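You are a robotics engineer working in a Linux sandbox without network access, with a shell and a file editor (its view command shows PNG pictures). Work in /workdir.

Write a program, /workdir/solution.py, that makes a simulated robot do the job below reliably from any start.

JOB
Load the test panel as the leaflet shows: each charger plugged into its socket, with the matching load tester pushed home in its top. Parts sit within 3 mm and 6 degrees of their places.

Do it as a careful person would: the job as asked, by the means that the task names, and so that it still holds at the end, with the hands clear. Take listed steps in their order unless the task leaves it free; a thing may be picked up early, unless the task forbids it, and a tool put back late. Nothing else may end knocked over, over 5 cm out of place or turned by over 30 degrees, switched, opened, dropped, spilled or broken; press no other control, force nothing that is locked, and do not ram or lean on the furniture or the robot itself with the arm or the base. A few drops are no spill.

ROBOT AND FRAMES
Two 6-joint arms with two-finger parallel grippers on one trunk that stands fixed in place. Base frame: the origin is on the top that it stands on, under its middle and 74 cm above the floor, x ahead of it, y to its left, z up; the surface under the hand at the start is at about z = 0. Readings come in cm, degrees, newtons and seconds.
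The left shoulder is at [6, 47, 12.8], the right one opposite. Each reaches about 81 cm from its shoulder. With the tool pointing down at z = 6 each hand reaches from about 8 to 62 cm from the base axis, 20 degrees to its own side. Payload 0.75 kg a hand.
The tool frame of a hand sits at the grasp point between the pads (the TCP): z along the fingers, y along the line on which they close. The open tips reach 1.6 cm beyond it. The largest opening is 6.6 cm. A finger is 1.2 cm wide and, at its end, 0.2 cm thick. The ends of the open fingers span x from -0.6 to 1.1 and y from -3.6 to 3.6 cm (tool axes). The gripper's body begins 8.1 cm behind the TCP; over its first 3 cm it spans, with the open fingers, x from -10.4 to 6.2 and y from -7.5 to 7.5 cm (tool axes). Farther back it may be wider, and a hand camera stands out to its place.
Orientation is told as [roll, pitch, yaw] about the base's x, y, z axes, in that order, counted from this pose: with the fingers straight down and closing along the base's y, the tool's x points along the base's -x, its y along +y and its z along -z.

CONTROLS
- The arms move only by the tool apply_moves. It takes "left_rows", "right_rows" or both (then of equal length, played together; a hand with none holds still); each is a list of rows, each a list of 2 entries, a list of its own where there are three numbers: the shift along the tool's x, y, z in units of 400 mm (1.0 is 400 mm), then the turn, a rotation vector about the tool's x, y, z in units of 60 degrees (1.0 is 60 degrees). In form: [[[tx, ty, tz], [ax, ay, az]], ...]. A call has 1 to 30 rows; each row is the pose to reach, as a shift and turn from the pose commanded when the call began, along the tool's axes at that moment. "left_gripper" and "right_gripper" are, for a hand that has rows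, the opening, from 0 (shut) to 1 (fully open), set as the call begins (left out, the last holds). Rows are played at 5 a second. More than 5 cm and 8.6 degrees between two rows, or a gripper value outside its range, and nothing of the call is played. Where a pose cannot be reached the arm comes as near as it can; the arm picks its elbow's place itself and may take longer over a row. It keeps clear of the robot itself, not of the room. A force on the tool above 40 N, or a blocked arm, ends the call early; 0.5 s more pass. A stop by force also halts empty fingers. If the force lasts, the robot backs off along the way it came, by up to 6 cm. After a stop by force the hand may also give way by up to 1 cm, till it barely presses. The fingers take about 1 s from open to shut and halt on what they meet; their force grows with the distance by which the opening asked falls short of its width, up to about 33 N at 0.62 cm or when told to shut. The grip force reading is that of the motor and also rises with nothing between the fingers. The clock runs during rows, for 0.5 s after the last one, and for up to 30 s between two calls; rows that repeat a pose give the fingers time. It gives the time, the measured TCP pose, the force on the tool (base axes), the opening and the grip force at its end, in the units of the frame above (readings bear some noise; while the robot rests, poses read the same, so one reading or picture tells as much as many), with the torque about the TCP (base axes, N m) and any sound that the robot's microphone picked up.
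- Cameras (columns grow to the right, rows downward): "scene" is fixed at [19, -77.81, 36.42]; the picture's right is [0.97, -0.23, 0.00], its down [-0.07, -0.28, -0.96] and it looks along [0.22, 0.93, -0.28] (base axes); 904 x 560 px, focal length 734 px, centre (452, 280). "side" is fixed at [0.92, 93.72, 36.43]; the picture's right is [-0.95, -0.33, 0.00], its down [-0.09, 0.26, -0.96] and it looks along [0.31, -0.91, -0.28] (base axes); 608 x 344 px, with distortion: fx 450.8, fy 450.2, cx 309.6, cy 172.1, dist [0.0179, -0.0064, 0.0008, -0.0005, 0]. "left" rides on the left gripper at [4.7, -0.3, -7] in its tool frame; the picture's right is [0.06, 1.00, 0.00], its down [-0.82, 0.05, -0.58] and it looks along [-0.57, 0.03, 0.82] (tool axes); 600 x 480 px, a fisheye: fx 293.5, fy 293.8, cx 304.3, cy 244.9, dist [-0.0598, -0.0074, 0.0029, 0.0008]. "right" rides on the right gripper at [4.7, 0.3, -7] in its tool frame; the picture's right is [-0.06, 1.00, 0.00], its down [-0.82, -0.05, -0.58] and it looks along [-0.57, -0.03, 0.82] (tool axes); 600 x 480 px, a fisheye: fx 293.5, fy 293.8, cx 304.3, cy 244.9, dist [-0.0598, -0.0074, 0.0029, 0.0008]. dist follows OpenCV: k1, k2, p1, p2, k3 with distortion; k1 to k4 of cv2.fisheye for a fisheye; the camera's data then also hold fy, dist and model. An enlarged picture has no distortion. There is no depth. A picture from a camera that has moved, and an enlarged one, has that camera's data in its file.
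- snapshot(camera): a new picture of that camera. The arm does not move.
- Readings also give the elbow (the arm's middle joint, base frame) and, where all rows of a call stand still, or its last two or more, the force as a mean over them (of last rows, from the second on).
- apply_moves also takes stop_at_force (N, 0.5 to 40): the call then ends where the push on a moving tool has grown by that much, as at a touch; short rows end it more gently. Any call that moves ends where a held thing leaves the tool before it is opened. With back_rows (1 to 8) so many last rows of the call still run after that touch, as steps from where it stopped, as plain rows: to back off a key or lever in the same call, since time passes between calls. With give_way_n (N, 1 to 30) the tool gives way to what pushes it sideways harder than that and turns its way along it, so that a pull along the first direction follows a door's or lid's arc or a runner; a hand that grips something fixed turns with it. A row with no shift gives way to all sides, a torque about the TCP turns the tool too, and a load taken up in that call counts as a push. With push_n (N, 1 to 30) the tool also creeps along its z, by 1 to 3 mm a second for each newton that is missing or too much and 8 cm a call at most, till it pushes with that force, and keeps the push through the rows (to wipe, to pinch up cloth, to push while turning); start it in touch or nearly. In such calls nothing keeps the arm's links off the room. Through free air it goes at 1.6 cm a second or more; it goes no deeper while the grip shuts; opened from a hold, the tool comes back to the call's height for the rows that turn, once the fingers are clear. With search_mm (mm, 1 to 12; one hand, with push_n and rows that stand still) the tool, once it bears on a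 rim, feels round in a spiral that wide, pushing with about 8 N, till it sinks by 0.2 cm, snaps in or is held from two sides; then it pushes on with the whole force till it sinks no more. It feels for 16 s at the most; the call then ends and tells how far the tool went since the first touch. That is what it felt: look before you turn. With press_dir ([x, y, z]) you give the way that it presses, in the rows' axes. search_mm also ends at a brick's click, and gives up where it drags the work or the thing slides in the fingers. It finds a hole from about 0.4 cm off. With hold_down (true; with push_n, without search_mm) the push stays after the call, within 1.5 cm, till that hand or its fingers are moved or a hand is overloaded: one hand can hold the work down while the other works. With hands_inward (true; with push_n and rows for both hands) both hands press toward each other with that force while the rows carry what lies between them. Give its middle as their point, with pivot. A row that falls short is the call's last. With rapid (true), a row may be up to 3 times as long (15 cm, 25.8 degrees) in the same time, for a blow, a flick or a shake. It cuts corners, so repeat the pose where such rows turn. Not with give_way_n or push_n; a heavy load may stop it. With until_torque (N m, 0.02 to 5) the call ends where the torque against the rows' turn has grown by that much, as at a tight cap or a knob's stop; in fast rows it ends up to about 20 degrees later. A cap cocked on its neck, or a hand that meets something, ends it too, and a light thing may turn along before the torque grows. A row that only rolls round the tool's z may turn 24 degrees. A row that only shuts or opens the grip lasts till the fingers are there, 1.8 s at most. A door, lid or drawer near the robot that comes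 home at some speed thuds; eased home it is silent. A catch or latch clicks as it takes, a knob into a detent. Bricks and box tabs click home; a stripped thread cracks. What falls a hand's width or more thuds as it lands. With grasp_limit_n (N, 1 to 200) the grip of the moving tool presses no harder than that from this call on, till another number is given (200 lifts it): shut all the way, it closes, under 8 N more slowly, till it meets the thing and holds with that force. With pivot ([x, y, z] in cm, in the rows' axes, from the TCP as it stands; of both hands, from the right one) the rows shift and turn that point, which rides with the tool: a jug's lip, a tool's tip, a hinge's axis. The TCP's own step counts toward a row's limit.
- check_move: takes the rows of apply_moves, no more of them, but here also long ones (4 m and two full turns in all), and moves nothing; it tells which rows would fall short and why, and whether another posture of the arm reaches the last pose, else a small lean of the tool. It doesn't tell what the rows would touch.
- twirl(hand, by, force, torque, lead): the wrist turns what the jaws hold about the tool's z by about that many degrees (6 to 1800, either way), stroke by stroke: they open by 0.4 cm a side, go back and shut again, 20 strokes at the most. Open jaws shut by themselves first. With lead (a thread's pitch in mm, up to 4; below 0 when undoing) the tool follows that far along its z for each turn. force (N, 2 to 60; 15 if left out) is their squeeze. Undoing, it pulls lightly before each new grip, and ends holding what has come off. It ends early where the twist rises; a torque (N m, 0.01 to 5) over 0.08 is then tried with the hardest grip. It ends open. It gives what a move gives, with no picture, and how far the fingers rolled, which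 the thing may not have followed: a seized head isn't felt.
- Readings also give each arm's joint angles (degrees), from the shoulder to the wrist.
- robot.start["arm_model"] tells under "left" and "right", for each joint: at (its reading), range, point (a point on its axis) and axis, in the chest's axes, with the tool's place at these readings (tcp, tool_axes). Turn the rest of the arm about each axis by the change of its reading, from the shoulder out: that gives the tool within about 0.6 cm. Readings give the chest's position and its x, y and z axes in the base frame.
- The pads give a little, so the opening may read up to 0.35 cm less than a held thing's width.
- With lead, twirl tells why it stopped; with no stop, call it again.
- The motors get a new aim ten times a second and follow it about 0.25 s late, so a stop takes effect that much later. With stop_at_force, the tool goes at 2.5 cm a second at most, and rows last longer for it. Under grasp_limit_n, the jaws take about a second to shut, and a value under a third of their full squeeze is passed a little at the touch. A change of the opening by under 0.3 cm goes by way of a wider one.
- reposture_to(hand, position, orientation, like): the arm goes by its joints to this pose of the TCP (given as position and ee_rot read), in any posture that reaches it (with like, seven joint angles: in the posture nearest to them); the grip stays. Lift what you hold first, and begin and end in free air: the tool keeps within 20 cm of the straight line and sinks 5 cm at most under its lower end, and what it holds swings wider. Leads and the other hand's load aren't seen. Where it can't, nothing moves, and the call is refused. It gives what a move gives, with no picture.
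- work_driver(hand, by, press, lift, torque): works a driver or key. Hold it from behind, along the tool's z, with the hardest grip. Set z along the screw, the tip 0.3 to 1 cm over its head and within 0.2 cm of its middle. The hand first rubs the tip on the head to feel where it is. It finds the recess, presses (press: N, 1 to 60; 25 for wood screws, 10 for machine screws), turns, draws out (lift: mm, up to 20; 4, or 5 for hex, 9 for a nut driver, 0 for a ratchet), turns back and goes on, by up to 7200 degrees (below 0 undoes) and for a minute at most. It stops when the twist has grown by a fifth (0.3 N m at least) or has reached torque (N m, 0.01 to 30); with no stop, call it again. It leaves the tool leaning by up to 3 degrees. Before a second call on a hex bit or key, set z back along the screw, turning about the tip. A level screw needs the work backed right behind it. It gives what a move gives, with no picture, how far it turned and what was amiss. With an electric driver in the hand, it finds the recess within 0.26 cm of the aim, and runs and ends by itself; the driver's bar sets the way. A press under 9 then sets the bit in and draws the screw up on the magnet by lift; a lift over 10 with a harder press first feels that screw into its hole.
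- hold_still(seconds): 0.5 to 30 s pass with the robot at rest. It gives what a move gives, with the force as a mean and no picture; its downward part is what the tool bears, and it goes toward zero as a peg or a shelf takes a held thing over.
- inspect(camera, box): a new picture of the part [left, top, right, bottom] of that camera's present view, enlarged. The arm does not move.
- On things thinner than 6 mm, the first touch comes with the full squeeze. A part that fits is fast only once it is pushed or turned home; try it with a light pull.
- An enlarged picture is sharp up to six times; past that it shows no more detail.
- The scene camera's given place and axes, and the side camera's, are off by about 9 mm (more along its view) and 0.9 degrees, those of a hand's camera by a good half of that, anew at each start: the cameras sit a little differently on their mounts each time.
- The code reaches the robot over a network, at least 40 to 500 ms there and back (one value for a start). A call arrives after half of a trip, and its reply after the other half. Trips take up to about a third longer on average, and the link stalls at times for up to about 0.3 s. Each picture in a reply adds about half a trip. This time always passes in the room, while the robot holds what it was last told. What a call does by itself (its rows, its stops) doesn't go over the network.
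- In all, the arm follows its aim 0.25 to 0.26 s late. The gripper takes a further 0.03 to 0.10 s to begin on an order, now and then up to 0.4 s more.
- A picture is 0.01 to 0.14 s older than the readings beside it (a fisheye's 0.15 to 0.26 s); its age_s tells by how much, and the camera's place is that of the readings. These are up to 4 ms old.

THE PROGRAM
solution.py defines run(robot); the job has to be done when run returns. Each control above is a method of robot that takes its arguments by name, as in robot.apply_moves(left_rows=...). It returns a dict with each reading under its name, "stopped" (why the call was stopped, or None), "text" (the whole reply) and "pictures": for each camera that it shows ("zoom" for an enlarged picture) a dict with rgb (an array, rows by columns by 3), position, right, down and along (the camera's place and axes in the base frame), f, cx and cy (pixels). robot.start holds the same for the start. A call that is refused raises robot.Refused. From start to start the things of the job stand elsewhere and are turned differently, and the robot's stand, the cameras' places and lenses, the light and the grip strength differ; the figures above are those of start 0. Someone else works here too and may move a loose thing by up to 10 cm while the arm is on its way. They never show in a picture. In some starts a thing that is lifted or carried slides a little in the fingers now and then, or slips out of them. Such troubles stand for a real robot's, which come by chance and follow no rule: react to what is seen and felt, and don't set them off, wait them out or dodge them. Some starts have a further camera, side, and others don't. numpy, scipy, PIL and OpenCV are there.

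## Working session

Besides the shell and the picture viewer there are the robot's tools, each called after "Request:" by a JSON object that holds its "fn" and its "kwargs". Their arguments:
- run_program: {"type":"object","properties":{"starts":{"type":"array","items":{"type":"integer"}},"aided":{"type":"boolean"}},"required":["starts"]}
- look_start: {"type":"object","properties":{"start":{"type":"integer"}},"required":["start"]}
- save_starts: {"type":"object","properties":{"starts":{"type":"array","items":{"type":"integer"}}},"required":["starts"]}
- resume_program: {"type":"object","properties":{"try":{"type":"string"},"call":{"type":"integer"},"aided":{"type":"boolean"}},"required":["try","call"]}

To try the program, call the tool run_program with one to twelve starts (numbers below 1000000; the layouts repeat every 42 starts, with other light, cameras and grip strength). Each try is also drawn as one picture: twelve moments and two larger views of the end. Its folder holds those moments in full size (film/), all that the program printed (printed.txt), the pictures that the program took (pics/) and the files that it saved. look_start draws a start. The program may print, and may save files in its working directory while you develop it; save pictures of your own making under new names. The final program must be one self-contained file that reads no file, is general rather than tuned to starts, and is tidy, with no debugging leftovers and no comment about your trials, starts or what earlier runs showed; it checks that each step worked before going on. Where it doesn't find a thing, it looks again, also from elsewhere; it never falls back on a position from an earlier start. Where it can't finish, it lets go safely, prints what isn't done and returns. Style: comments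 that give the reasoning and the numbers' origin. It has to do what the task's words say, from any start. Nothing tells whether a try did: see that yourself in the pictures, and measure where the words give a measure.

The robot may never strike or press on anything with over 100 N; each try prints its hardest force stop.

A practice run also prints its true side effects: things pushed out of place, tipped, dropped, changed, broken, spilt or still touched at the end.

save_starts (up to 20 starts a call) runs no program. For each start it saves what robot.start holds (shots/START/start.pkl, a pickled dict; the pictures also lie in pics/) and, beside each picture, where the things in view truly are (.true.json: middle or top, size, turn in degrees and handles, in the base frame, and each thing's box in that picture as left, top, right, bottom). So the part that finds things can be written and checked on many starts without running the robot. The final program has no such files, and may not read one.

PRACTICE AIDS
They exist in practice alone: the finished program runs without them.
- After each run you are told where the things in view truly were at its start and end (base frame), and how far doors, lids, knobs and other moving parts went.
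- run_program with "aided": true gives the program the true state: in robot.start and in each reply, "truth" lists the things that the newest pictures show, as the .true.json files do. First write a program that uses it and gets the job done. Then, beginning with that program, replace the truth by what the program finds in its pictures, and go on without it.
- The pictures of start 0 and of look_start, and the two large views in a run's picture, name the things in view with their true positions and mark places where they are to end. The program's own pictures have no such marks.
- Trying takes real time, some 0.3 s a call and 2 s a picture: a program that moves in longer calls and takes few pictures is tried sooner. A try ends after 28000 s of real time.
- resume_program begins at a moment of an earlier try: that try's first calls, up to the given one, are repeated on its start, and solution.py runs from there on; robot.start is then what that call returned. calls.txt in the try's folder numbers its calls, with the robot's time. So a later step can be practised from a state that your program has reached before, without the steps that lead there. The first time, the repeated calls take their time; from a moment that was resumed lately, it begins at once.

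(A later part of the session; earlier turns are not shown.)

```bash
cd /workdir; cat src/50_motion.py
```

```text
# ---------------------------------------------------------------- moving among things

class Setback(Exception):
    """A step did not go as planned; the robot takes a new look and tries again."""


class Part:
    """A charger or a tester, where it was last seen, and the socket at which it is seated, if any."""

    def __init__(self, model, frame):
        self.model, self.frame, self.socket = model, frame, None
        self.snapped, self.failures = False, 0

    def __str__(self):
        return f"{self.model.colour} {self.model.kind}"

    @property
    def place(self):
        return self.frame[:3, 3]

    def solids(self):
        return [piece.at(self.frame) for piece in self.model.pieces]


def wall_at(x):
    return box((x, -150, 0), (150, 150, 150))


class Bench:
    """What is known to stand on the bench."""

    # Until the things are found, all room counts as taken up to the leaflet's height, and from a little
    # beyond where the hands start.
    UNSEEN = 27.0

    def __init__(self, calibration, shoulders):
        self.calibration, self.floor = calibration, self.UNSEEN
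        self.furniture, self.leaflet, self.parts = {"wall": wall_at(58)}, None, []
        # The trunk's foot with its post, which leans back, and each arm's plate, turret and shoulder.
        self.robot = [column((0, 0), 5.6, 6), column((0, 0), 4, 14), bar(np.array([0, 0, 12]), np.array([-27, 0, 62]), 3)]
        for x, y, _ in shoulders:
            self.robot += [column((x, y), 10, 1.2), column((x, y), 6.6, 8), column((x, y), 5, 16)]

    def panel_solid(self):
        return box(np.r_[-PANEL_HALF, -PANEL_HEIGHT], np.r_[PANEL_HALF, 0]).at(self.calibration.panel())

    def props(self, without=()):
        """What a part can rest on besides the bench itself, the panel first."""
        return ([self.panel_solid(), self.furniture["tray"], self.furniture["rack"]]
                + [part.solids()[0] for part in self.parts if part not in without])

    def solids(self, without=()):
        solids = self.robot + list(self.furniture.values())
        if self.calibration.knows_panel:
            solids.append(self.panel_solid())
        return solids + [solid for part in self.parts if part not in without for solid in part.solids()]


class Arm:
    """One arm. Its callers speak of true poses; it turns them into rows and works off the sag."""

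    # About how far, in cm, a degree of each joint carries the hand.
    SWEEP = np.array([0.8, 0.8, 0.7, 0.35, 0.35, 0.22])
    # The fingers are known and placed better than the rest, so they may come this much closer to things.
    FINGER_ALLOWANCE = 0.6
    # The arm trails its aim by a quarter of a second and cuts corners, hence this berth on longer ways.
    BERTH = 2.5
    # On its way the TCP keeps this high, so that it and its load pass over loose things wherever they lie.
    CRUISE = 12.0

    def __init__(self, robot, hand, bench, senses):
        self.robot, self.hand, self.bench, self.senses = robot, hand, bench, senses
        self.calibration = bench.calibration
        self.motors, self.chain = Chain(robot.start, hand), Chain(robot.start, hand, bench.calibration)
        self.side = np.sign(self.chain.shoulder[1])
        self.aim = self.read_pose()  # the pose last commanded, in the readings' frame
        self.nominal_eye = inverse(self.aim) @ Picture(robot.start["pictures"][hand]).frame
        self.part, self.hold = None, None  # what it holds, and that thing's pose in the tool's frame
        self.other, self.heard = None, ""
        self.gain = np.ones(3)  # takes out its camera's brightness and colour cast

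    # -- what it reads

    def reading(self, name):
        return self.senses[f"{self.hand}_{name}"]

    def read_pose(self):
        angles = Rotation.from_euler("xyz", self.reading("ee_rot"), degrees=True)
        return pose(angles.as_matrix() @ HAND_DOWN, self.reading("position"))

    @property
    def gap(self):
        return self.reading("finger_gap")

    @property
    def eye(self):
        return self.nominal_eye @ self.calibration.mount(self.hand)

    def true_joints(self, read_pose):
        return self.motors.solve(read_pose) + self.calibration.offsets(self.hand)

    @property
    def joints(self):
        return self.true_joints(self.read_pose())

    @property
    def tool(self):
        return self.chain.forward(self.joints)

    @property
    def lag(self):
        """By how much each joint's aim lies beyond where sag and friction have left it."""
        return self.motors.solve(self.aim) - self.joints

    # -- where it can go

    def reserve(self, joints):
        """How far the true joint angles keep from their limits."""
        read = joints - self.calibration.offsets(self.hand)
        return np.minimum(read - JOINT_LOW, JOINT_HIGH - read).min(-1)

    def solids(self):
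        elbow, wrist, tool = self.chain.links(self.joints)
        return gripper_solids(tool, self.gap) + [bar(self.chain.shoulder, elbow, 3.5), bar(elbow, wrist, 3.2)]

    def room(self, joints, solids, gap, load=None, limit=5.0):
        """For a stack of postures, how far the arm and its load keep from the solids, the bench and itself."""
        elbow, wrist, tools = self.chain.links(joints)
        tips = finger_points(gap) if load is None else np.concatenate([finger_points(gap), load])
        hand = apply(tools, HAND_POINTS)
        forearm = elbow[:, None] + np.linspace(0, 1, 11)[:, None] * (wrist - elbow)[:, None]
        upper, reach = unit(elbow - self.chain.shoulder)[:, None], hand - self.chain.shoulder
        least = norm(reach - upper * np.clip(dot(reach, upper), 0, 30)[..., None]).min(1) - 4.5
        for points, girth in ((apply(tools, tips), -self.FINGER_ALLOWANCE), (hand, 0), (forearm, 4)):
            gaps = np.minimum(least_clearance(points, solids, limit + girth), points[..., 2].min(1) - self.bench.floor)
            least = np.minimum(least, gaps - girth)
        # A small thing's corner could slip between the hand's points, so corners are tried the other way round.
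        spikes = np.concatenate([solid.points for solid in solids])
        spikes = spikes[norm(spikes[:, None] - tools[::3, :3, 3]).min(1) < 30]
        if len(spikes):
            least = np.minimum(least, least_clearance(apply(inverse(tools), spikes), HAND_SOLIDS, limit))
        return least

    def raised(self, joints, rise, back=0.0):
        """The posture with the hand drawn back along its fingers and lifted, and pulled in if it must be."""
        tool = moved(self.chain.forward(joints) @ shift(0, 0, -back), rise * Z)
        wrist = apply(tool, -WRIST * Z) - self.chain.shoulder
        allowed = np.sqrt(max(58.0 ** 2 - wrist[2] ** 2, 1))
        tool = moved(tool, -unit(wrist * (1, 1, 0)) * max(norm(wrist[:2]) - allowed, 0))
        offsets = self.calibration.offsets(self.hand)
        return np.clip(self.chain.solve(tool), JOINT_LOW + offsets, JOINT_HIGH + offsets)

    def route(self, goal):
        """A clear way to the goal's joint angles, as closely spaced postures with the room round each.

        It is the shortest way through a few lifted and a few scattered postures; legs are tested only
        when a way needs them. Near its ends it may be as tight as the ends themselves are.
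        """
        solids = self.bench.solids(without=[self.part]) + self.other.solids()
        load = None if self.part is None else apply(self.hold, self.part.model.points)
        ends = np.array([self.joints, goal])
        end_room, end_places = self.room(ends, solids, self.gap, load), self.chain.forward(ends)[:, :3, 3]
        nodes = list(ends) + [self.raised(end, *lift) for end in ends
                              for lift in ((3, 0), (7, 0), (13, 0), (22, 0), (1, 6), (9, 9))]
        dice = np.random.default_rng(0)
        nodes += [self.raised(ends[0] + dice.random(6) * (goal - ends[0]) + dice.normal(0, 12, 6), dice.uniform(8, 30))
                  for _ in range(30)]
        nodes = np.array(nodes)
        lengths = norm((nodes[:, None] - nodes) * self.SWEEP) + 2
        legs = {}
        for _ in range(150):
            total, before = dijkstra(lengths, indices=0, return_predecessors=True)
            if np.isinf(total[1]):
                break
            way = [1]
            while way[0] != 0:
                way.insert(0, before[way[0]])
            for a, b in zip(way, way[1:]):
                if (a, b) not in legs:
                    postures = np.linspace(nodes[a], nodes[b], int(lengths[a, b] / 1.5) + 2)
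                    room = self.room(postures, solids, self.gap, load)
                    places = self.chain.forward(postures)[:, None, :3, 3]
                    away = norm(places - end_places)
                    needed = np.minimum((end_room - 0.25 + 0.3 * np.maximum(away - 6, 0)).min(1), self.BERTH)
                    height = np.minimum((end_places[:, 2] - 0.5 + 0.4 * np.maximum(away - 4, 0)).min(1), self.CRUISE)
                    if np.any(room < needed) or np.any(places[:, 0, 2] < height):
                        lengths[a, b] = np.inf
                        break
                    legs[a, b] = postures, room
            else:
                return [np.concatenate(pieces) for pieces in zip(*(legs[pair] for pair in zip(way, way[1:])))]
        raise Setback(f"the {self.hand} arm finds no clear way")

    # -- moving

    def play(self, aims, **options):
        """Send commanded poses as rows. Returns why the robot stopped early, if it did."""
        for first in range(0, len(aims), 30):
            batch = aims[first:first + 30]
            twists = [to_twist(inverse(self.aim) @ aim) for aim in batch]
            rows = [[(twist[:3] / 40).tolist(), (twist[3:] / 60).tolist()] for twist in twists]
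            reply = self.robot.apply_moves(**{f"{self.hand}_rows": rows}, **options)
            self.senses.update(reply)
            self.heard += str(reply.get("heard", ""))
            self.aim = batch[-1]
            if self.senses["stopped"] or "push_n" in options or apart(self.aim, self.read_pose())[0] > 4:
                self.aim = self.read_pose()  # the robot has chosen a new aim near where it is
            if self.senses["stopped"]:
                return self.senses["stopped"]
        return None

    def follow(self, postures, pace, rest=0, **options):
        """Go through closely spaced postures at a pace in cm a row, with the lag that is seen now.

        Rows are at most 4.5 cm and 8 degrees apart, a little inside what the robot takes.
        """
        aims = self.motors.forward(postures + self.lag)
        distance, angle = apart(aims[1:], aims[:-1])
        pace = np.broadcast_to(pace, len(aims))[1:]
        clock = np.r_[0, np.cumsum(np.maximum(distance / pace, angle / np.minimum(7.5, 3.5 * pace)) + 1e-6)]
        ticks = np.linspace(0, clock[-1], int(clock[-1]) + 2)[1:]
        rows = np.column_stack([np.interp(ticks, clock, joint) for joint in postures.T])
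        aims = list(self.motors.forward(rows + self.lag))
        return self.play(aims + aims[-1:] * rest, **options)

    def slide(self, target, pace=1.0, rest=0, **options):
        """Move the TCP in a straight line. Returns why the robot stopped early, if it did."""
        line = between(self.tool, target, np.linspace(0, 1, 8))
        return self.follow(self.chain.solve(line), pace, rest, **options)

    def travel(self, goal, rest=0):
        """Go to a posture on a clear way, slowly where it is tight."""
        postures, room = self.route(goal)
        pace = np.clip(0.8 * ndimage.minimum_filter1d(room, 5), 0.8, 4.0 if self.part is None else 3.0)
        stopped = self.follow(postures, pace, rest)
        if stopped:
            raise Setback(stopped)

    def park(self):
        """Wait high up by the own shoulder, out of the other arm's way."""
        goal = self.chain.solve(pose(HAND_DOWN, (27, 50 * self.side, 34)))
        if norm((goal - self.joints) * self.SWEEP) > 8:
            self.travel(goal)

    def grip(self, gap, **options):
        return self.play([self.aim] * 2, **{f"{self.hand}_gripper": min(gap / OPEN, 1.0)}, **options)

    def wait(self, seconds):
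        self.senses.update(self.robot.hold_still(seconds=seconds))

    # -- looking

    def vantage(self, target, direction, distance, roll=None, without=()):
        """A clear posture that sees the target from about that direction and distance, and how far off it is.

        The target is kept in the picture's upper half, where the fingers do not reach.
        """
        ahead = axes_from(direction, (0.1, 1, 0.05))
        directions = np.array([ahead @ turn(around * Z) @ turn(off * X) @ Z for off in (0, 10, 20, 32, 45)
                               for around in range(0, 360 if off else 1, 45)])
        hiders = self.bench.solids(without)
        eyes = [(target + way * distance * factor, angle_between(way, direction) / 12 + 4 * abs(factor - 1))
                for way in directions for factor in (0.85, 1, 1.25, 1.6)]
        eyes = [(eye, miss) for eye, miss in eyes if not any(solid.hides(eye, target, -0.1) for solid in hiders)]
        if not eyes:
            return None, np.inf
        places, misses = map(np.array, zip(*eyes))
        rolls, lifts = np.meshgrid(np.arange(-165, 181, 30.0), (8.0, 22.0, 34.0))
        rolls, lifts = rolls.ravel(), lifts.ravel()
        cameras = pose(axes_from(target - places, (1, 0.01, -0.3)), places)[:, None] @ spin(Z, rolls) @ spin(X, -lifts)
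        postures = self.chain.solve(cameras.reshape(-1, 4, 4) @ inverse(self.eye))
        misses = (misses[:, None] + np.abs(lifts - 22) / 20).ravel()
        costs = misses + norm((postures - self.joints) * self.SWEEP) / 60
        if roll is not None:
            costs += np.abs(postures[:, 5] - roll) / 40
        solids = self.bench.solids() + self.other.solids()
        order = np.argsort(costs)
        order = order[(self.reserve(postures) > 3)[order] & (self.chain.forward(postures)[order, 2, 3] > self.CRUISE)]
        for first in range(0, min(len(order), 900), 60):
            batch = order[first:first + 60]
            clear = batch[self.room(postures[batch], solids, self.gap, limit=3.5) > 3]
            if len(clear):
                return postures[clear[0]], misses[clear[0]]
        return None, np.inf

    def look(self, at=None, width=None):
        """A picture from this hand: the whole view, or so many cm of it round a point."""
        if at is None:
            data = self.robot.snapshot(camera=self.hand)["pictures"][self.hand]
        else:
            view = Picture(self.robot.start["pictures"][self.hand], self.tool @ self.eye)
            half = np.clip(view.focal[0] * np.arctan(width / 2 / norm(at - view.eye)), 45, 200)
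            middle = np.clip(view.project(at), half + 2, view.size - half - 2)
            data = self.robot.inspect(camera=self.hand, box=[int(v) for v in np.r_[middle - half, middle + half]])
            data = data["pictures"]["zoom"]
        return self.picture(data)

    def picture(self, data):
        picture = Picture(data)
        picture.read_tool = picture.frame @ inverse(self.nominal_eye)
        picture.arm, picture.gap, picture.others = self, self.gap, self.other.solids() + self.solids()[-2:]
        picture.load = [] if self.part is None else [piece.at(self.hold) for piece in self.part.model.pieces]
        self.place(picture)
        return picture

    def place(self, picture):
        """Give a picture the camera pose and the colours that the calibration now implies."""
        picture.rgb = (picture.raw * self.gain).astype(np.float32)
        picture.tool = self.chain.forward(self.true_joints(picture.read_tool))
        picture.frame = picture.tool @ self.eye
        picture.blockers = finger_solids(picture.tool, picture.gap) + picture.others
        picture.blockers += [piece.at(picture.tool) for piece in picture.load]

    def find_mount(self, picture):
        """Calibrate the camera on its mount by where it sees its own fingers."""
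        tool, camera = picture.tool, picture.frame
        picture.blockers = []
        found = max((fit([picture], FingersModel(picture.gap), tool @ shift(dx, dy, 0), camera,
                         [1, 1, 1, 2, 2, 2], [0.6, 0.3, 0.15, 0.08], prior=tool)
                     for dx in (-0.8, 0, 0.8) for dy in (-0.6, 0, 0.6)), key=lambda result: result.support)
        seen = inverse(found.frame) @ camera
        if found.support > 0.5:
            self.calibration.add(lambda: to_twist(inverse(self.eye) @ seen),
                                 found.covariance + np.diag([0.03 ** 2] * 3 + [0.1 ** 2] * 3))
        self.place(picture)
        return found.support > 0.5

    def learn(self, picture, panel_fit, pivot):
        """Calibrate by a picture in which the panel was fitted about the given pivot."""
        seen, pivot = (inverse(picture.frame) @ frame for frame in (panel_fit.frame, pivot))
        read = self.motors.solve(picture.read_tool)

        def miss():
            camera = self.chain.forward(read + self.calibration.offsets(self.hand)) @ self.eye
            return to_twist(inverse(pivot) @ inverse(camera) @ self.calibration.panel() @ inverse(seen) @ pivot)
        # What the model leaves unexplained is about 0.07 cm and 0.15 degrees.
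        noise = 2 * panel_fit.covariance + np.diag([0.08 ** 2] * 3 + [0.17 ** 2] * 3)
        return self.calibration.add(miss, noise)
```

```bash
cd /workdir; cat src/85_handling.py src/90_job.py
```

```text
# ---------------------------------------------------------------- handling parts

def misfit(frame, seat):
    """The distance and the angle between a part and its seat, whichever way round it is."""
    distances, angles = apart(frame, seat @ HALF_TURNS)
    return distances[0], angles.min()


def started(part, seat):
    """Whether the part stands with its stem some way into its hole."""
    offset = part.place - seat[:3, 3]
    return norm(offset[:2]) < 0.8 and offset[2] < part.model.stem - 0.3 and misfit(part.frame, seat)[1] < 15


class Handler:
    """Picks parts up, lays them down and pushes them home."""

    def __init__(self, scout, planner):
        self.scout, self.planner, self.bench = scout, planner, scout.bench

    def move(self, arm, target, pace=1.0):
        stopped = arm.slide(target, pace)
        if stopped:
            raise Setback(stopped)

    def withdraw(self, arm, opening):
        arm.part = None
        arm.grip(opening)
        arm.slide(backed_off(arm.tool))

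    def pick(self, part, carry):
        """Grip a part where it lies."""
        arm, tool = carry.arm, carry.tool(0)
        # The fingers open as wide as they can without coming nearer to anything.
        openings = np.minimum(carry.opening + np.array([0, 0.5, 1]), OPEN)
        rooms = [arm.room(arm.chain.solve(tool[None]), self.bench.solids([part]), gap, limit=1.5)[0] for gap in openings]
        opening = max(gap for gap, room in zip(openings, rooms) if room > min(rooms[0], 1.5) - 0.05)
        arm.other.park()
        arm.grip(opening)
        arm.travel(arm.chain.solve(backed_off(tool)), rest=3)
        # Someone may have moved it meanwhile; this last look also takes out what the calibration misses here.
        frame = self.scout.glance(arm, part)
        if frame is None:
            raise Setback(f"the {part} is no longer where it was")
        tool, part.frame = frame @ inverse(part.frame) @ tool, frame
        # Each shrinking step starts from the lag that the last one left, and none reverses the joints' friction.
        for distance in (2.2, 0.8, 0):
            stopped = arm.slide(backed_off(tool, distance))
            if stopped or apart(arm.tool, backed_off(tool, distance))[0] > 0.9:
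                self.withdraw(arm, opening)
                raise Setback(f"the fingers met something on their way to the {part}")
        arm.hold = inverse(arm.tool) @ tool @ inverse(carry.grasp)
        arm.grip(0)
        if not -0.45 < arm.gap - carry.width < 0.3:  # the pads give by up to 0.35 cm
            self.withdraw(arm, opening)
            raise Setback(f"the fingers did not close on the {part} as planned")
        # Closing has centred the part between the pads and turned it square.
        arm.part, arm.hold = part, pose(carry.grasp[:3, :3].T, arm.hold[:3, 3] * (1, 0, 1))

    def see_load(self, arm):
        """Measure how the part sits in the fingers. Between flat pads it can only slide and turn in their plane."""
        model = arm.part.model
        picture = arm.look(apply(arm.tool, arm.hold[:3, 3]), 10)
        picture.blockers = finger_solids(picture.tool, picture.gap)
        pads = picture.tool @ shift(*PAD)

        def settle(x, z, angle):
            guess = pads @ shift(x, 0, z) @ spin(Y, angle) @ shift(*-PAD) @ arm.hold
            return fit([picture], model, guess, pads, [0.6, 0.1, 0.6, 2.5, 10, 3], [0.5, 0.3, 0.18, 0.1])
        found = settle(0, 0, 0)
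        if found.support < 0.6:
            found = max([found] + [settle(*slip) for slip in itertools.product((-0.8, 0, 0.8), (0, 0.8), (-24, -8, 8, 24))],
                        key=Fit.evidence)
        if found.support > 0.4:
            arm.hold = inverse(picture.tool) @ found.frame

    def bring(self, arm, frame, rises):
        """Bring the held part over a pose and lower it to each of the heights in turn. Returns the tool's pose for it."""
        for _ in range(3):
            planned = self.planner.aim(arm, frame)
            arm.travel(arm.chain.solve(moved(planned, rises[0] * Z)), rest=3)
            self.see_load(arm)
            self.scout.sight_panel(arm.look())
            tool = self.planner.aim(arm, frame)
            distance, angle = apart(tool, planned)
            if distance < 1 and angle < 8:
                for rise in rises[1:]:
                    self.move(arm, moved(tool, rise * Z), 0.7)
                return tool
        raise Setback(f"the {arm.part} keeps sliding in the fingers")

    def lift(self, arm):
        self.move(arm, moved(arm.tool, LIFT * Z), 0.7)
        if arm.gap < 0.7:
            raise Setback(f"the {arm.part} slipped out")

    def release(self, arm):
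        arm.part.frame = arm.tool @ arm.hold
        self.withdraw(arm, arm.gap + 1.3)

    def lay_down(self, arm, frame):
        self.bring(arm, frame, (4, 1.6, 0.5, -0.1))
        self.release(arm)

    def push(self, arm, tool, force, search):
        """Feel for the hole and push. Tells whether the part snapped home, and how high above home it ends."""
        lag, arm.heard = arm.lag, ""
        arm.play([arm.aim] * 3, push_n=force, search_mm=search, press_dir=(-arm.aim[2, :3]).tolist())
        # The robot now aims where the hand is; left so, the hand would sink as soon as it let go.
        arm.play([arm.motors.forward(arm.joints + lag)] * 2)
        return "snap" in arm.heard, (arm.tool @ arm.hold - tool @ arm.hold)[2, 3]

    def insert(self, arm, seat, lifted):
        """Push the held part into its seat and let go. Tells whether it snapped home."""
        part = arm.part
        stem, force = part.model.stem, {"charger": 20, "tester": 15}[part.model.kind]
        for search in (4, 6, 8):
            tool = self.bring(arm, seat, stem + np.array([2.5, 1.4, 0.7, 0.22])) if lifted else arm.tool
            if not lifted:
                tool = moved(tool, (seat[2, 3] - part.place[2]) * Z)
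            snapped, height = self.push(arm, tool, force, search)
            if not snapped and height < stem - 0.4:
                snapped, height = self.push(arm, tool, force + 7, 2)
            if not snapped:
                self.see_load(arm)
                height = (arm.tool @ arm.hold - seat)[2, 3]
            if snapped or height < stem - 0.5:
                self.release(arm)
                return snapped
            self.lift(arm)
            lifted = True
        raise Setback(f"the {part} does not find its hole")


# ---------------------------------------------------------------- the job

# The leaflet's four steps, by socket index. Within a step the order is free: chargers end with the
# socket that both arms reach best, as it serves as a rest till then; testers start far from the rack,
# so that the slanted hand never has to pass over one.
STEPS = (("charger", (2, 1, 0)), ("charger", (5, 4, 3)), ("tester", (0, 1, 2)), ("tester", (3, 4, 5)))
SEAT_HEIGHT = {"charger": 2.5, "tester": 7.6}  # of the body's middle over the panel


class Job:
    PATIENCE = 20  # setbacks before it gives up

    def __init__(self, robot):
        self.robot, senses = robot, dict(robot.start)
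        self.bench = Bench(Calibration(), [Chain(robot.start, hand).shoulder for hand in HANDS])
        self.arms = [Arm(robot, hand, self.bench, senses) for hand in HANDS]
        self.arms[0].other, self.arms[1].other = self.arms[::-1]
        self.scout, self.planner = Scout(self.arms, self.bench), Planner(self.arms, self.bench)
        self.handler = Handler(self.scout, self.planner)
        self.layout, self.surveys, self.up_to_date, self.seat_in_work = None, 0, False, None

    def seat(self, kind, socket):
        return self.bench.calibration.panel() @ shift(*SOCKETS[socket] + SEAT_HEIGHT[kind] * Z)

    def open_steps(self):
        """The steps that are not done, each with its sockets that are not."""
        done = {(part.model.kind, part.socket) for part in self.bench.parts}
        steps = [(kind, [socket for socket in sockets if (kind, socket) not in done]) for kind, sockets in STEPS]
        return [(kind, sockets) for kind, sockets in steps if sockets]

    def survey(self):
        """Look over the whole bench, each time from other sides, and once more if something is missing."""
        if self.surveys:
            self.scout.pictures.clear()
        for _ in range(2):
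            self.scout.sweep((0, 1, -1, 2)[self.surveys % 4])
            self.surveys += 1
            furniture_found = self.scout.find_furniture()
            if self.bench.leaflet is None or self.layout is None and not furniture_found and self.surveys < 2:
                continue
            self.bench.floor = 0
            self.layout = self.layout or self.scout.read_leaflet()
            if self.scout.find_parts([self.layout[socket][kind] for kind, sockets in self.open_steps() for socket in sockets]):
                break
        self.up_to_date = True

    def choose(self, kind, sockets):
        """The next socket and the part for it. A part that is on the panel already goes first."""
        panel = self.bench.panel_solid()
        options = [(socket, part) for socket in sockets for part in self.bench.parts
                   if part.socket is None and part.model is self.layout[socket][kind]]

        def rank(option):
            socket, part = option
            on_panel = panel.clearance(part.place * (1, 1, 0) + Z) < 0
            return part.failures // 2, not on_panel, sockets.index(socket)
        if not options:
            self.up_to_date = False
            raise Setback(f"a {kind} is missing")
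        options = [option for option in options if rank(option) == min(map(rank, options))]
        return min(options, key=lambda option: self.planner.direct(option[1], self.seat(kind, option[0])).cost)

    def advance(self, part, socket):
        """Carry a part to its seat, or to a rest from which it can get there."""
        seat = self.seat_in_work = self.seat(part.model.kind, socket)
        found = self.scout.look_closely(part)
        if found.merit < 0.42:
            self.up_to_date = False
            raise Setback(f"the {part} is not where it was")
        part.frame = found.frame
        carry, to_seat = self.planner.plan(part, seat)
        if carry is None:
            part.failures += 1
            raise Setback(f"no hand can get at the {part}")
        self.handler.pick(part, carry)
        in_hole = to_seat and started(part, seat)
        if not in_hole:
            self.handler.lift(carry.arm)
        if not to_seat:
            self.handler.lay_down(carry.arm, carry.goal)
            return
        part.snapped |= self.handler.insert(carry.arm, seat, not in_hole)
        if not (part.snapped or in_hole) or not self.is_home(part, seat, carry.arm):
            raise Setback(f"the {part} is not home yet")
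        part.socket = socket

    def is_home(self, part, seat, arm):
        """Whether the pictures show the part within the job's 3 mm and 6 degrees of its seat."""
        part.frame = min(seat @ HALF_TURNS, key=lambda frame: apart(frame, part.frame)[1])
        frame = self.scout.glance(arm, part)
        if frame is None or np.any(np.greater(misfit(frame, seat), (0.3, 6))):
            frame = self.scout.look_closely(part).frame
        if np.any(np.greater(misfit(frame, seat), (0.3, 6))):
            part.frame = frame
            return False
        return True

    def free_hands(self):
        """After a setback, lay down what a hand still holds."""
        for arm in self.arms:
            if arm.part is not None:
                arm.wait(1.0)  # time for the fingers to shut if the part has left them
                if arm.gap < 0.7:
                    self.bench.parts.remove(arm.part)
                    arm.part, self.up_to_date = None, False
                    arm.slide(arm.chain.forward(arm.raised(arm.joints, 4)))
                else:
                    self.handler.see_load(arm)
                    self.handler.lay_down(arm, self.planner.way_out(arm, self.seat_in_work))

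    def work(self):
        setbacks = 0
        while self.open_steps() and setbacks < self.PATIENCE:
            part = None
            try:
                self.free_hands()
                if not self.scout.calibrated:
                    self.scout.calibrate()
                if not self.up_to_date:
                    self.survey()
                socket, part = self.choose(*self.open_steps()[0])
                self.advance(part, socket)
            except (Setback, self.robot.Refused) as trouble:
                print(f"Setback: {trouble}")
                setbacks += 1
                if part is not None:
                    part.failures += 1

    def finish(self):
        """Leave the hands empty and clear, and say what is left undone."""
        for arm in self.arms:
            try:
                self.free_hands()
                arm.park()
            except (Setback, self.robot.Refused) as trouble:
                print(f"The {arm.hand} arm stays where it is: {trouble}")
        for kind, sockets in self.open_steps():
            print(f"Not done: the {kind} at socket {', '.join(str(socket + 1) for socket in sorted(sockets))}")
        if not self.open_steps():
            print("The panel is loaded.")


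def run(robot):
    job = Job(robot)
    job.work()
    job.finish()
```

```bash
cd /workdir; cat src/80_planning.py
```

```text
# ---------------------------------------------------------------- choosing grasps
# Choices are weighed by costs: 1 is a slight drawback, and 4 is as bad as handling the part once more.

PAD = np.array([0.3, 0, 0.7])  # the middle of the pads in the tool's frame
HALF_TURNS = spin(Z, [0, 180])  # a part looks and fits the same either way round
LEAST_ROOM = 0.85  # leaves the fingers 0.25 cm and the rest of the hand 0.85 cm
LIFT, BACK_OFF = 4.0, 5.0


def backed_off(tools, distance=BACK_OFF):
    """Fingers come and go half way between their own direction and the vertical."""
    return moved(tools, distance * unit(Z - tools[..., :3, 2]))


class Grasps:
    """Ways to grip a part: the tool's poses in the part's frame, widths gripped, openings before, and costs."""

    def __init__(self, rows):
        self.frames, self.widths, self.openings, self.costs = map(np.array, zip(*rows))


def grasp_row(model, closing, coming, pad, shallow, play, cost):
    """The fingers come from one direction and close along another, with the pads short of a point in the body."""
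    width = 2 * model.half @ np.abs(closing)
    return pose(axes_from(-coming, closing), pad) @ shift(*-PAD - shallow * Z), width, width + play, cost


def usual_grasps(model):
    """Across the width or the thickness, from the top end or tilted from it.

    The pads go a little above the body's middle; other spots, and shallower holds that keep the tips
    off the bench, cost something.
    """
    spots = ((0.5, 0, 0), (0.5, 0.35, 0.15), (0.5, 0.7, 0.8), (1.3, 0.2, 0.5))
    return Grasps(grasp_row(model, closing, turn(closing * tilt) @ Z, height * Z, shallow, 1.2, cost)
                  for closing in (X, -X, Y, -Y) for tilt in range(-126, 127, 6) for height, shallow, cost in spots)


def cramped_grasps(part):
    """For a part that lies against something: steep, shallow, with little play, near its ends or end to end."""
    model, up, rows = part.model, part.frame[2, :3], []
    for closing in np.concatenate([np.eye(3), -np.eye(3)]):
        steep = unit(up - closing * (closing @ up))
        for tilt in (0, -15, 15, -30, 30) if abs(closing @ up) < 0.75 else ():
            coming = turn(closing * tilt) @ steep
            for height, depth in itertools.product((0, -0.9, 0.9, -1.7, 1.7), (0.9, 0.3)):
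                to_surface = np.min((model.half - height * Z * np.sign(coming)) / np.maximum(np.abs(coming), 1e-6))
                # End to end, a fingertip just fits between a charger's pins.
                if not closing[2] or (model.kind == "charger" and height == tilt == 0 and depth < 0.5):
                    rows += [grasp_row(model, closing, coming, height * Z, max(to_surface - depth, 0), play,
                                       4.5 - depth - 2 * play + abs(height) / 2) for play in (1.2, 0.6)]
    return Grasps(rows)


class Site:
    """What each grasp costs an arm at one spot, where it has a choice between a few variants of each.

    The joints' reserve is rated at once. The room round the hand is dear to work out, so that is added
    only for grasps that are in the running.
    """

    def __init__(self, arm, grasps, tools, solids, extra=0.0):
        self.arm, self.grasps, self.tools, self.solids = arm, grasps, tools, solids
        self.costs, self.checked = np.full(tools.shape[:2], np.inf), np.zeros(tools.shape[1], bool)
        sensible = (tools[..., 2, 2] < -0.15) & (np.abs(tools[..., 2, 1]) < 0.8)  # the fingers point downward
        some = tools[sensible]
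        reserve = arm.reserve(arm.chain.solve(np.array([some, moved(some, LIFT * Z), backed_off(some)]))).min(0)
        self.costs[sensible] = np.where(reserve > 1, 12 / (np.abs(reserve) + 4), np.inf)
        self.costs += extra

    def check(self, indices):
        indices = indices[~self.checked[indices]]
        self.checked[indices] = True
        for opening in np.unique(self.grasps.openings[indices]):
            chosen = indices[self.grasps.openings[indices] == opening]
            variants, columns = np.nonzero(np.isfinite(self.costs[:, chosen]))
            tools = self.tools[variants, chosen[columns]]
            if len(tools):
                postures = self.arm.chain.solve(np.concatenate([tools, backed_off(tools)]))
                room = self.arm.room(postures, self.solids, opening, limit=2.2).reshape(2, -1).min(0)
                tightness = 1.5 * np.maximum(2 - room, 0) ** 2
                self.costs[variants, chosen[columns]] += np.where(room > LEAST_ROOM, tightness, np.inf)

    def variant(self, index):
        return np.argmin(self.costs[:, index])


class Carry:
    """The cheapest grasp that serves an arm at all the given sites."""

    def __init__(self, *sites):
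        self.sites, self.arm, self.grasps = sites, sites[0].arm, sites[0].grasps
        self.index, self.cost = None, self.totals().min()  # only a lower bound so far

    def totals(self):
        return self.grasps.costs + sum(site.costs.min(0) for site in self.sites)

    def settle(self):
        while True:
            totals = self.totals()
            order = np.argsort(totals)[:25]
            self.index, self.cost = order[0], totals[order[0]]
            if np.isinf(self.cost) or all(site.checked[self.index] for site in self.sites):
                return self
            for site in self.sites:
                site.check(order[np.isfinite(self.totals()[order])])

    @property
    def grasp(self):
        return self.grasps.frames[self.index]

    @property
    def width(self):
        return self.grasps.widths[self.index]

    @property
    def opening(self):
        return self.grasps.openings[self.index]

    def tool(self, site):
        """The tool's pose at the first site (0) or the last (-1)."""
        return self.sites[site].tools[self.sites[site].variant(self.index), self.index]

    @property
    def goal(self):
        """Where the part ends."""
        return self.tool(-1) @ inverse(self.grasp)


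def cheapest(carries):
    best = min(carries, key=lambda carry: carry.cost).settle()
    return min([best] + [carry.settle() for carry in carries if carry.cost < best.cost], key=lambda carry: carry.cost)


class Planner:
    """Works out which hand takes a part, how, and whether it has to lay it down on the way."""

    REGRIP = 4.0

    def __init__(self, arms, bench):
        self.arms, self.bench = arms, bench
        self.grasps = {model: usual_grasps(model) for model in MODELS.values()}

    def pick_site(self, arm, part, grasps=None):
        """Beside something tall the hand may lean out of square; the part turns square as the fingers shut."""
        grasps, skews = grasps or self.grasps[part.model], np.array([0, -8, 8, -15, 15])
        tools = part.frame @ grasps.frames @ (shift(*PAD) @ spin(X, skews) @ shift(*-PAD))[:, None]
        return Site(arm, grasps, tools, self.bench.solids([part]), np.abs(skews)[:, None] / 5)

    def rest_site(self, arm, part, frame, grasps=None):
        grasps = grasps or self.grasps[part.model]
        return Site(arm, grasps, (frame @ HALF_TURNS)[:, None] @ grasps.frames, self.bench.solids([part]))

    def seat_site(self, arm, part, seat, grasps=None):
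        """A slanted hand bends under its push, most of all where it slants across the arm's own plane."""
        site = self.rest_site(arm, part, seat, grasps)
        fingers, across = site.tools[..., :3, 2], unit(np.cross(seat[:3, 3] - arm.chain.shoulder, Z))
        site.costs += (angle_between(fingers, -Z) / 32) ** 2 + 2 * (fingers @ across) ** 2
        return site

    def rests(self, part):
        """Poses in which the part can be laid down: on a free socket, or on free bench that both arms reach."""
        panel, solids = self.bench.calibration.panel(), self.bench.solids([part])
        spots = level_grid((10, -20), (46, 40), 0, 2).reshape(-1, 3)
        local = apply(inverse(panel), spots)
        off_cable = (local[:, 0] < 0) | (local[:, 1] > 8)  # the panel's cable runs back and to the right
        spots = spots[off_cable & (least_clearance(spots[:, None] + Z, solids, 6) > 5.5)]
        places = []
        for spot in sorted(spots, key=lambda spot: abs(spot[1]) + 0.3 * spot[0]):
            if len(places) < 4 and all(norm(spot - other) > 7 for other in places):
                places.append(spot)
        taken = [other.place for other in self.bench.parts if other is not part]
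        places += [socket for socket in apply(panel, SOCKETS) if all(norm(socket - other) > 6 for other in taken)]
        return [moved(spin(Z, yaw) @ rest, place + height * Z) for place in places for yaw in range(0, 360, 45)
                for rest, height in ((spin(Y, 90), part.model.half[0]), (spin(X, 90), part.model.half[1]))]

    def direct(self, part, seat):
        return cheapest([Carry(self.pick_site(arm, part), self.seat_site(arm, part, seat)) for arm in self.arms])

    def by_way_of_rest(self, part, seat, firsts, limit=np.inf):
        """The first leg of the cheapest way with a rest, if that costs less than the limit.

        `firsts` are the sites where the part can be had. Rests are tried in the order of their lower bounds.
        """
        seats = [self.seat_site(arm, part, seat) for arm in self.arms]
        options = []
        for frame in self.rests(part):
            there = [Carry(site, self.rest_site(site.arm, part, frame, site.grasps)) for site in firsts]
            if min(carry.cost for carry in there) < limit:
                onward = [Carry(self.rest_site(site.arm, part, frame), site) for site in seats]
                options.append((sum(min(carry.cost for carry in leg) for leg in (there, onward)), there, onward))
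        best, feasible = None, 0
        for bound, there, onward in sorted(options, key=lambda option: option[0]):
            if bound >= limit or feasible == 8:
                break
            first = cheapest(there)
            cost = first.cost + (cheapest(onward).cost if first.cost < limit else 0)
            feasible += np.isfinite(cost)
            if cost < limit:
                best, limit = first, cost
        return best

    def held(self, arm):
        """The grasp that an arm has now."""
        return Grasps([(inverse(arm.hold), arm.gap, arm.gap + 1.2, 0)])

    def aim(self, arm, frame):
        """The tool's pose that brings the held part to a pose, one way round or the other."""
        carry = Carry(self.rest_site(arm, arm.part, frame, self.held(arm))).settle()
        if np.isinf(carry.cost):
            raise Setback(f"the {arm.part} has slid too far in the fingers")
        return carry.tool(0)

    def way_out(self, arm, seat):
        """Where to lay down a held part that cannot be seated as it is held."""
        here = Site(arm, self.held(arm), arm.tool[None, None], [])
        here.costs[:], here.checked[:] = 0, True
        carry = self.by_way_of_rest(arm.part, seat, [here])
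        return carry.goal if carry else arm.part.frame

    def plan(self, part, seat):
        """The next carry for a part on its way to its seat, and whether it ends there."""
        direct = self.direct(part, seat)
        if direct.cost > self.REGRIP + 3:  # two carries cost at least 3 between them
            picks = [Carry(self.pick_site(arm, part)).settle() for arm in self.arms]
            if min(carry.cost for carry in picks) > 4:
                picks += [Carry(self.pick_site(arm, part, cramped_grasps(part))).settle() for arm in self.arms]
            picks = [carry.sites[0] for carry in picks if np.isfinite(carry.cost)]
            first = picks and self.by_way_of_rest(part, seat, picks, direct.cost - self.REGRIP)
            if first:
                return first, False
        return (direct, True) if np.isfinite(direct.cost) else (None, False)
```

```bash
cd /workdir; cat src/70_looking.py; cat dev/trace.py dev/build.py
```

```text
# ---------------------------------------------------------------- looking round

def direction(azimuth, elevation):
    return turn(azimuth * Z) @ turn(-elevation * Y) @ X


class Scout:
    """Takes the hand cameras to good places and keeps the bench's model up to date."""

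    def __init__(self, arms, bench):
        self.arms, self.bench, self.calibration = arms, bench, bench.calibration
        self.pictures = []  # the wide views of the survey
        self.calibrated = False

    def go_to_see(self, target, way, distance, arms=None, **wishes):
        """Bring the better placed camera to where it sees the target. Returns that arm, if there is one."""
        options = []
        for arm in arms or self.arms:
            posture, miss = arm.vantage(target, way, distance, **wishes)
            if posture is not None:
                options.append((miss + norm(target - arm.chain.shoulder) / 30, arm.hand, arm, posture))
        if not options:
            return None
        _, _, arm, posture = min(options)
        arm.other.park()
        arm.travel(posture, rest=3)  # the rest lets the arm and the late picture come to a stand
        return arm

    def sight_panel(self, picture):
        """Fit the panel in a picture and calibrate by it. Tells whether that was possible."""
        calibration, pivot = self.calibration, pose(place=picture.tool[:3, 3])
        expected = calibration.panel()
        view = picture.among(self.bench.solids(), expected[:3, 3], 18)
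        view.blockers = [solid for solid in view.blockers if solid.clearance(apply(expected, [-Z]))[0] > 0]
        found = Fit(expected)
        if calibration.knows_panel:
            found = fit([view], PanelModel(), expected, pivot, [1, 1, 1, 2, 2, 2], [0.8, 0.4, 0.2, 0.1])
        if found.support < 0.72 and self.bench.floor == Bench.UNSEEN:
            spread = [3, 3, 3, 5, 5, 5]
            rough = max((fit([picture], PanelModel(False), guess, pivot, spread, [1.5, 1, 0.5])
                         for guess in guess_panel(picture)), key=lambda result: result.support * result.count)
            found = fit([picture], PanelModel(), rough.frame, pivot, spread, [0.4, 0.2, 0.1])
        if found.support < 0.65 or found.count < (120 if calibration.knows_panel else 380):
            return False
        if not calibration.knows_panel:
            calibration.values[-3:] = *found.frame[:2, 3], heading(found.frame[:3, 0])
            calibration.knows_panel = True
        learnt = picture.arm.learn(picture, found, pivot)
        picture.arm.place(picture)
        return learnt

    def wide_view(self, target, way, distance, arms=None, **wishes):
        """Add a view to the survey. Tells whether it also served to calibrate the arm."""
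        arm = self.go_to_see(target, way, distance, arms, **wishes)
        if arm is None:
            return False
        self.pictures.append(arm.look())
        return self.sight_panel(self.pictures[-1])

    def calibrate(self):
        """Find the panel and learn from it how each arm and camera is off."""
        for arm in self.arms:
            if not arm.find_mount(arm.picture(arm.robot.start["pictures"][arm.hand])):
                arm.grip(OPEN)
                arm.find_mount(arm.look())
            stopped = arm.slide(arm.chain.forward(arm.raised(arm.joints, max(34 - arm.tool[2, 3], 1))), 3.0)
            if stopped:
                raise Setback(stopped)
        for arm in self.arms:
            for x, y in ((27, 0), (30, 18), (18, 8), (42, 5), (30, -15)):
                if not self.calibration.knows_panel:
                    self.wide_view(np.array([x, y * arm.side, 5]), direction(90 * arm.side, 65), 42, [arm])
            if not self.calibration.knows_panel:
                continue
            # Views from differing sides and with the wrist rolled far both ways tell the joints' offsets apart.
            views = ((90, 55, 0), (140, 50, 100), (60, 60, -80), (110, 80, -130), (170, 50, 30),
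                     (100, 45, 130), (70, 70, 60), (130, 65, -40))
            good = 0
            for azimuth, elevation, roll in views:
                if good < 5:
                    good += self.wide_view(self.calibration.panel()[:3, 3], direction(azimuth * arm.side, elevation),
                                           38, [arm], roll=roll)
            if good < 3:
                raise Setback(f"the {arm.hand} camera does not make out the panel")
        if not self.calibration.knows_panel:
            raise Setback("the panel is not to be seen")
        self.balance()
        self.calibrated = True

    def sweep(self, slant=0):
        """Wide views that cover the bench from above, and the panel and what flanks it from the sides."""
        for x, y in ((14, -25), (42, -25), (46, 0), (48, 22), (46, 46), (28, 50), (18, 32), (12, 12)):
            self.wide_view(np.array([x, y, 0.0]), direction(60 * slant + 4 * y, 88 - 12 * slant), 42)
        for y, azimuth in ((20, 170), (0, 90), (-22, -160), (-26, -50)):
            self.wide_view(apply(self.calibration.panel(), (4, y, 0)), direction(azimuth + 25 * slant, 58), 34)

    def balance(self):
        """Scale each camera's colours so that the panel's top has its usual blue-grey."""
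        points = apply(self.calibration.panel(), np.outer(np.arange(-11, 12), Y))
        for arm in self.arms:
            own = [picture for picture in self.pictures if picture.arm is arm]
            colours = [colours[seen] for colours, seen in (lay_on(picture, points) for picture in own)]
            if own:
                arm.gain = arm.gain * PANEL_COLOUR / np.median(np.concatenate(colours), 0)
            for picture in own:
                arm.place(picture)

    def find_furniture(self):
        """Put the leaflet, the tray and the rack into the bench's model. Tells whether all were clear."""
        bench, solids, clear = self.bench, self.bench.robot + [self.bench.panel_solid()], True
        for model in FURNITURE:
            found = find_furniture(self.pictures, model, solids)
            clear &= found.support > 0.5  # they reach 0.67 and more
            if found.support > 0.5 or model.name not in bench.furniture:
                bench.furniture[model.name] = model.solid.at(found.frame)
                if model.name == "leaflet":  # its foot reaches back to the wall's pipes
                    bench.leaflet, bench.furniture["wall"] = found.frame, wall_at(found.frame[0, 3] + 15)
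            solids.append(bench.furniture[model.name])
        return clear

    def find_parts(self, wanted):
        """Find the loose parts anew; `wanted` lists their models. Tells whether all were found."""
        bench, doubts = self.bench, []
        bench.parts = [part for part in bench.parts if part.socket is not None]
        sights = [Sight(picture, bench) for picture in self.pictures]
        models = list(dict.fromkeys(wanted))

        def missing(model):
            return wanted.count(model) - sum(part.model is model and part.socket is None for part in bench.parts)

        def is_new(found, model):
            return all(norm(part.place - found.frame[:3, 3]) > model.half[0] for part in bench.parts)
        for model, places in zip(models, likely_places(sights, bench, [model.colour for model in models])):
            for place in places:
                if missing(model) > 0:
                    found = locate(sights, model, place)
                    if found.sure() and is_new(found, model):
                        bench.parts.append(Part(model, found.frame))
                    else:
                        doubts.append((found.merit, len(doubts), Part(model, found.frame)))
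        for merit, _, part in sorted(doubts, reverse=True):
            if merit > 0.2 and missing(part.model) > 0:
                found = self.look_closely(part)
                if found.merit > 0.45 and is_new(found, part.model):
                    bench.parts.append(Part(part.model, found.frame))
        return not any(missing(model) > 0 for model in wanted)

    def look_closely(self, part):
        """Take enlarged views of a part from several sides till its pose is beyond doubt."""
        nearest = min(self.arms, key=lambda arm: norm(arm.chain.shoulder - part.place))
        azimuth = heading(nearest.chain.shoulder - part.place)
        sights, found = [], Find(part.frame)
        for swing, elevation in ((50, 55), (-50, 55), (180, 75), (110, 50), (-110, 50)):
            arm = self.go_to_see(part.place, direction(azimuth + swing, elevation), 24, without=[part])
            if arm is not None:
                sights.append(Sight(arm.look(part.place, 15), self.bench, without=[part]))
            if arm is not None and len(sights) > 1:
                found = locate(sights, part.model, part.place, part.frame)
                if found.merit < 0.25 or found.sure():
                    break
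        return found

    def glance(self, arm, part):
        """The part's pose by one picture from where the arm is, or None if it is not there."""
        sight = Sight(arm.look(part.place, 12), self.bench, without=[part])
        found = fit([sight.picture.among(sight.solids, part.place, 6)], part.model, part.frame, part.frame,
                    [0.4, 0.4, 0.4, 4, 4, 4], [0.7, 0.45, 0.25, 0.15])
        painted, whole = silhouette([sight], part.model, found.frame, part.place)
        if found.support < 0.3 or painted < 0.45 * whole - 1:
            return None
        return found.frame if found.support > 0.5 else part.frame

    def read_leaflet(self):
        """For each socket, the models of the charger and of the tester that belong there."""
        plan = self.bench.leaflet @ PlanModel.ON_LEAFLET
        for azimuth, elevation in ((180, 45), (215, 45), (150, 55), (180, 70)):
            arm = self.go_to_see(plan[:3, 3], self.bench.leaflet[:3, :3] @ direction(azimuth, elevation), 27)
            layout = arm and read_plan(arm.look(plan[:3, 3], 22), plan)
            if layout:
                return layout
        raise Setback("the leaflet cannot be read")


# ---- development tracing
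import builtins, os, pickle, sys, time
sys.path.insert(0, '/workdir/dev')
from harness import Tape
cv2.setNumThreads(1)
np.set_printoptions(precision=2, suppress=True, linewidth=170)
_S = {}
def print(*a):
    builtins.print(f"[{_S['robot'].n} t={_S['job'].arms[0].senses['time_s']:.0f}]", *a, file=_S['log'], flush=True)
def _wrap(cls, name):
    def deco(after):
        old = getattr(cls, name)
        def new(*a, **k): return after(old, *a, **k)
        setattr(cls, name, new)
    return deco
_fits = []
_fit = fit
def fit(*a, **k):
    r = _fit(*a, **k); _fits.append(r); del _fits[:-60]; return r
_sil = silhouette
def silhouette(*a):
    r = _S['sil'] = _sil(*a); return r
@_wrap(Scout, 'find_parts')
def _(old, s, w):
    r = old(s, w); print('parts', r, round(s.calibration.misfit), [f"{p.model.colour[:3]}{p.place.round(1)}" for p in s.bench.parts if p.socket is None and (p.model.kind == 'charger' or abs(p.place[2] - 4.2) > .4)]); return r
@_wrap(Scout, 'look_closely')
def _(old, s, p):
    n = _S['robot'].n; r = old(s, p); print(' close', p, r.frame[:3, 3], 'z', r.frame[:3, 2], 'moved', np.array(misfit(r.frame, p.frame)), f'merit {r.merit:.2f} lead {r.lead:.1f} from {n}'); return r
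@_wrap(Scout, 'glance')
def _(old, s, a, p):
    r = old(s, a, p); f = _fits[-1]; print(' glance', f'sup {f.support:.2f} n {f.count} cover', _S['sil'], f.frame[:3, 3] - p.place, f'{apart(f.frame, p.frame)[1]:.1f}', 'NONE' if r is None else ''); return r
@_wrap(Planner, 'plan')
def _(old, s, p, seat):
    c, d = old(s, p, seat)
    if c: print('PLAN', p, c.arm.hand, 'seat' if d else 'rest', c.goal[:3, 3].round(1), f'cost {c.cost:.1f} w {c.width:.1f} tilt {angle_between(c.tool(0)[:3, 2], -Z):.0f}>{angle_between(c.tool(-1)[:3, 2], -Z):.0f} cam {"under" if c.tool(-1)[2, 0] < 0 else "top"} skew {c.sites[0].variant(c.index)}')
    return c, d
@_wrap(Handler, 'pick')
def _(old, s, p, c):
    old(s, p, c); print(' picked gap', c.arm.gap, 'off', c.arm.hold[:3, 3] - inverse(c.grasp)[:3, 3])
@_wrap(Handler, 'see_load')
def _(old, s, a):
    h = a.hold; _fits.clear(); old(s, a); f = max(_fits, key=Fit.evidence); d = to_twist(shift(*-PAD) @ a.hold @ inverse(h) @ shift(*PAD))
    print(' load', f'sup {_fits[0].support:.2f}/{f.support:.2f} n {f.count}', d[:3], d[3:].round(1))
@_wrap(Handler, 'push')
def _(old, s, a, tool, force, search):
    def off(): T = a.tool @ a.hold; G = tool @ a.hold; return np.r_[T[:3, 3] - G[:3, 3]], Rotation.from_matrix(T[:3, :3] @ G[:3, :3].T).as_rotvec(degrees=True).round(1)
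    b = off(); t = a.senses['time_s']; r = old(s, a, tool, force, search)
    print(' PUSH', force, search, 'SNAP' if r[0] else 'no', 'from', *b, 'to', *off(), 'went', a.senses.get(f'the {a.hand} tool went since the first touch'), f"{a.senses['time_s'] - t:.0f}s"); return r
@_wrap(Arm, 'play')
def _(old, a, aims, **o):
    r = old(a, aims, **o)
    if r and 'sank and' not in r: print('  stop:', r[:150])
    if a.senses['text'].count('heard') and 'push_n' not in o: print('  heard', a.senses.get('heard'))
    return r
def run(robot):
    _S['log'] = open('log.txt', 'w'); robot = _S['robot'] = robot if isinstance(robot, Tape) else Tape(robot)
    job = _S['job'] = Job(robot)
    try:
        job.work(); job.finish()
    except Exception:
        import traceback; print(traceback.format_exc())
    print('cpu', round(time.process_time()), 'panel', job.bench.calibration.values[-3:])
import glob,sys
s=''.join(open(f).read() for f in sorted(glob.glob('/workdir/src/*.py')))
if 'dev' in sys.argv: s+=open('/workdir/dev/trace.py').read()
compile(s,'solution.py','exec'); open('/workdir/solution.py','w').write(s); print(s.count('\n'),'lines')
```

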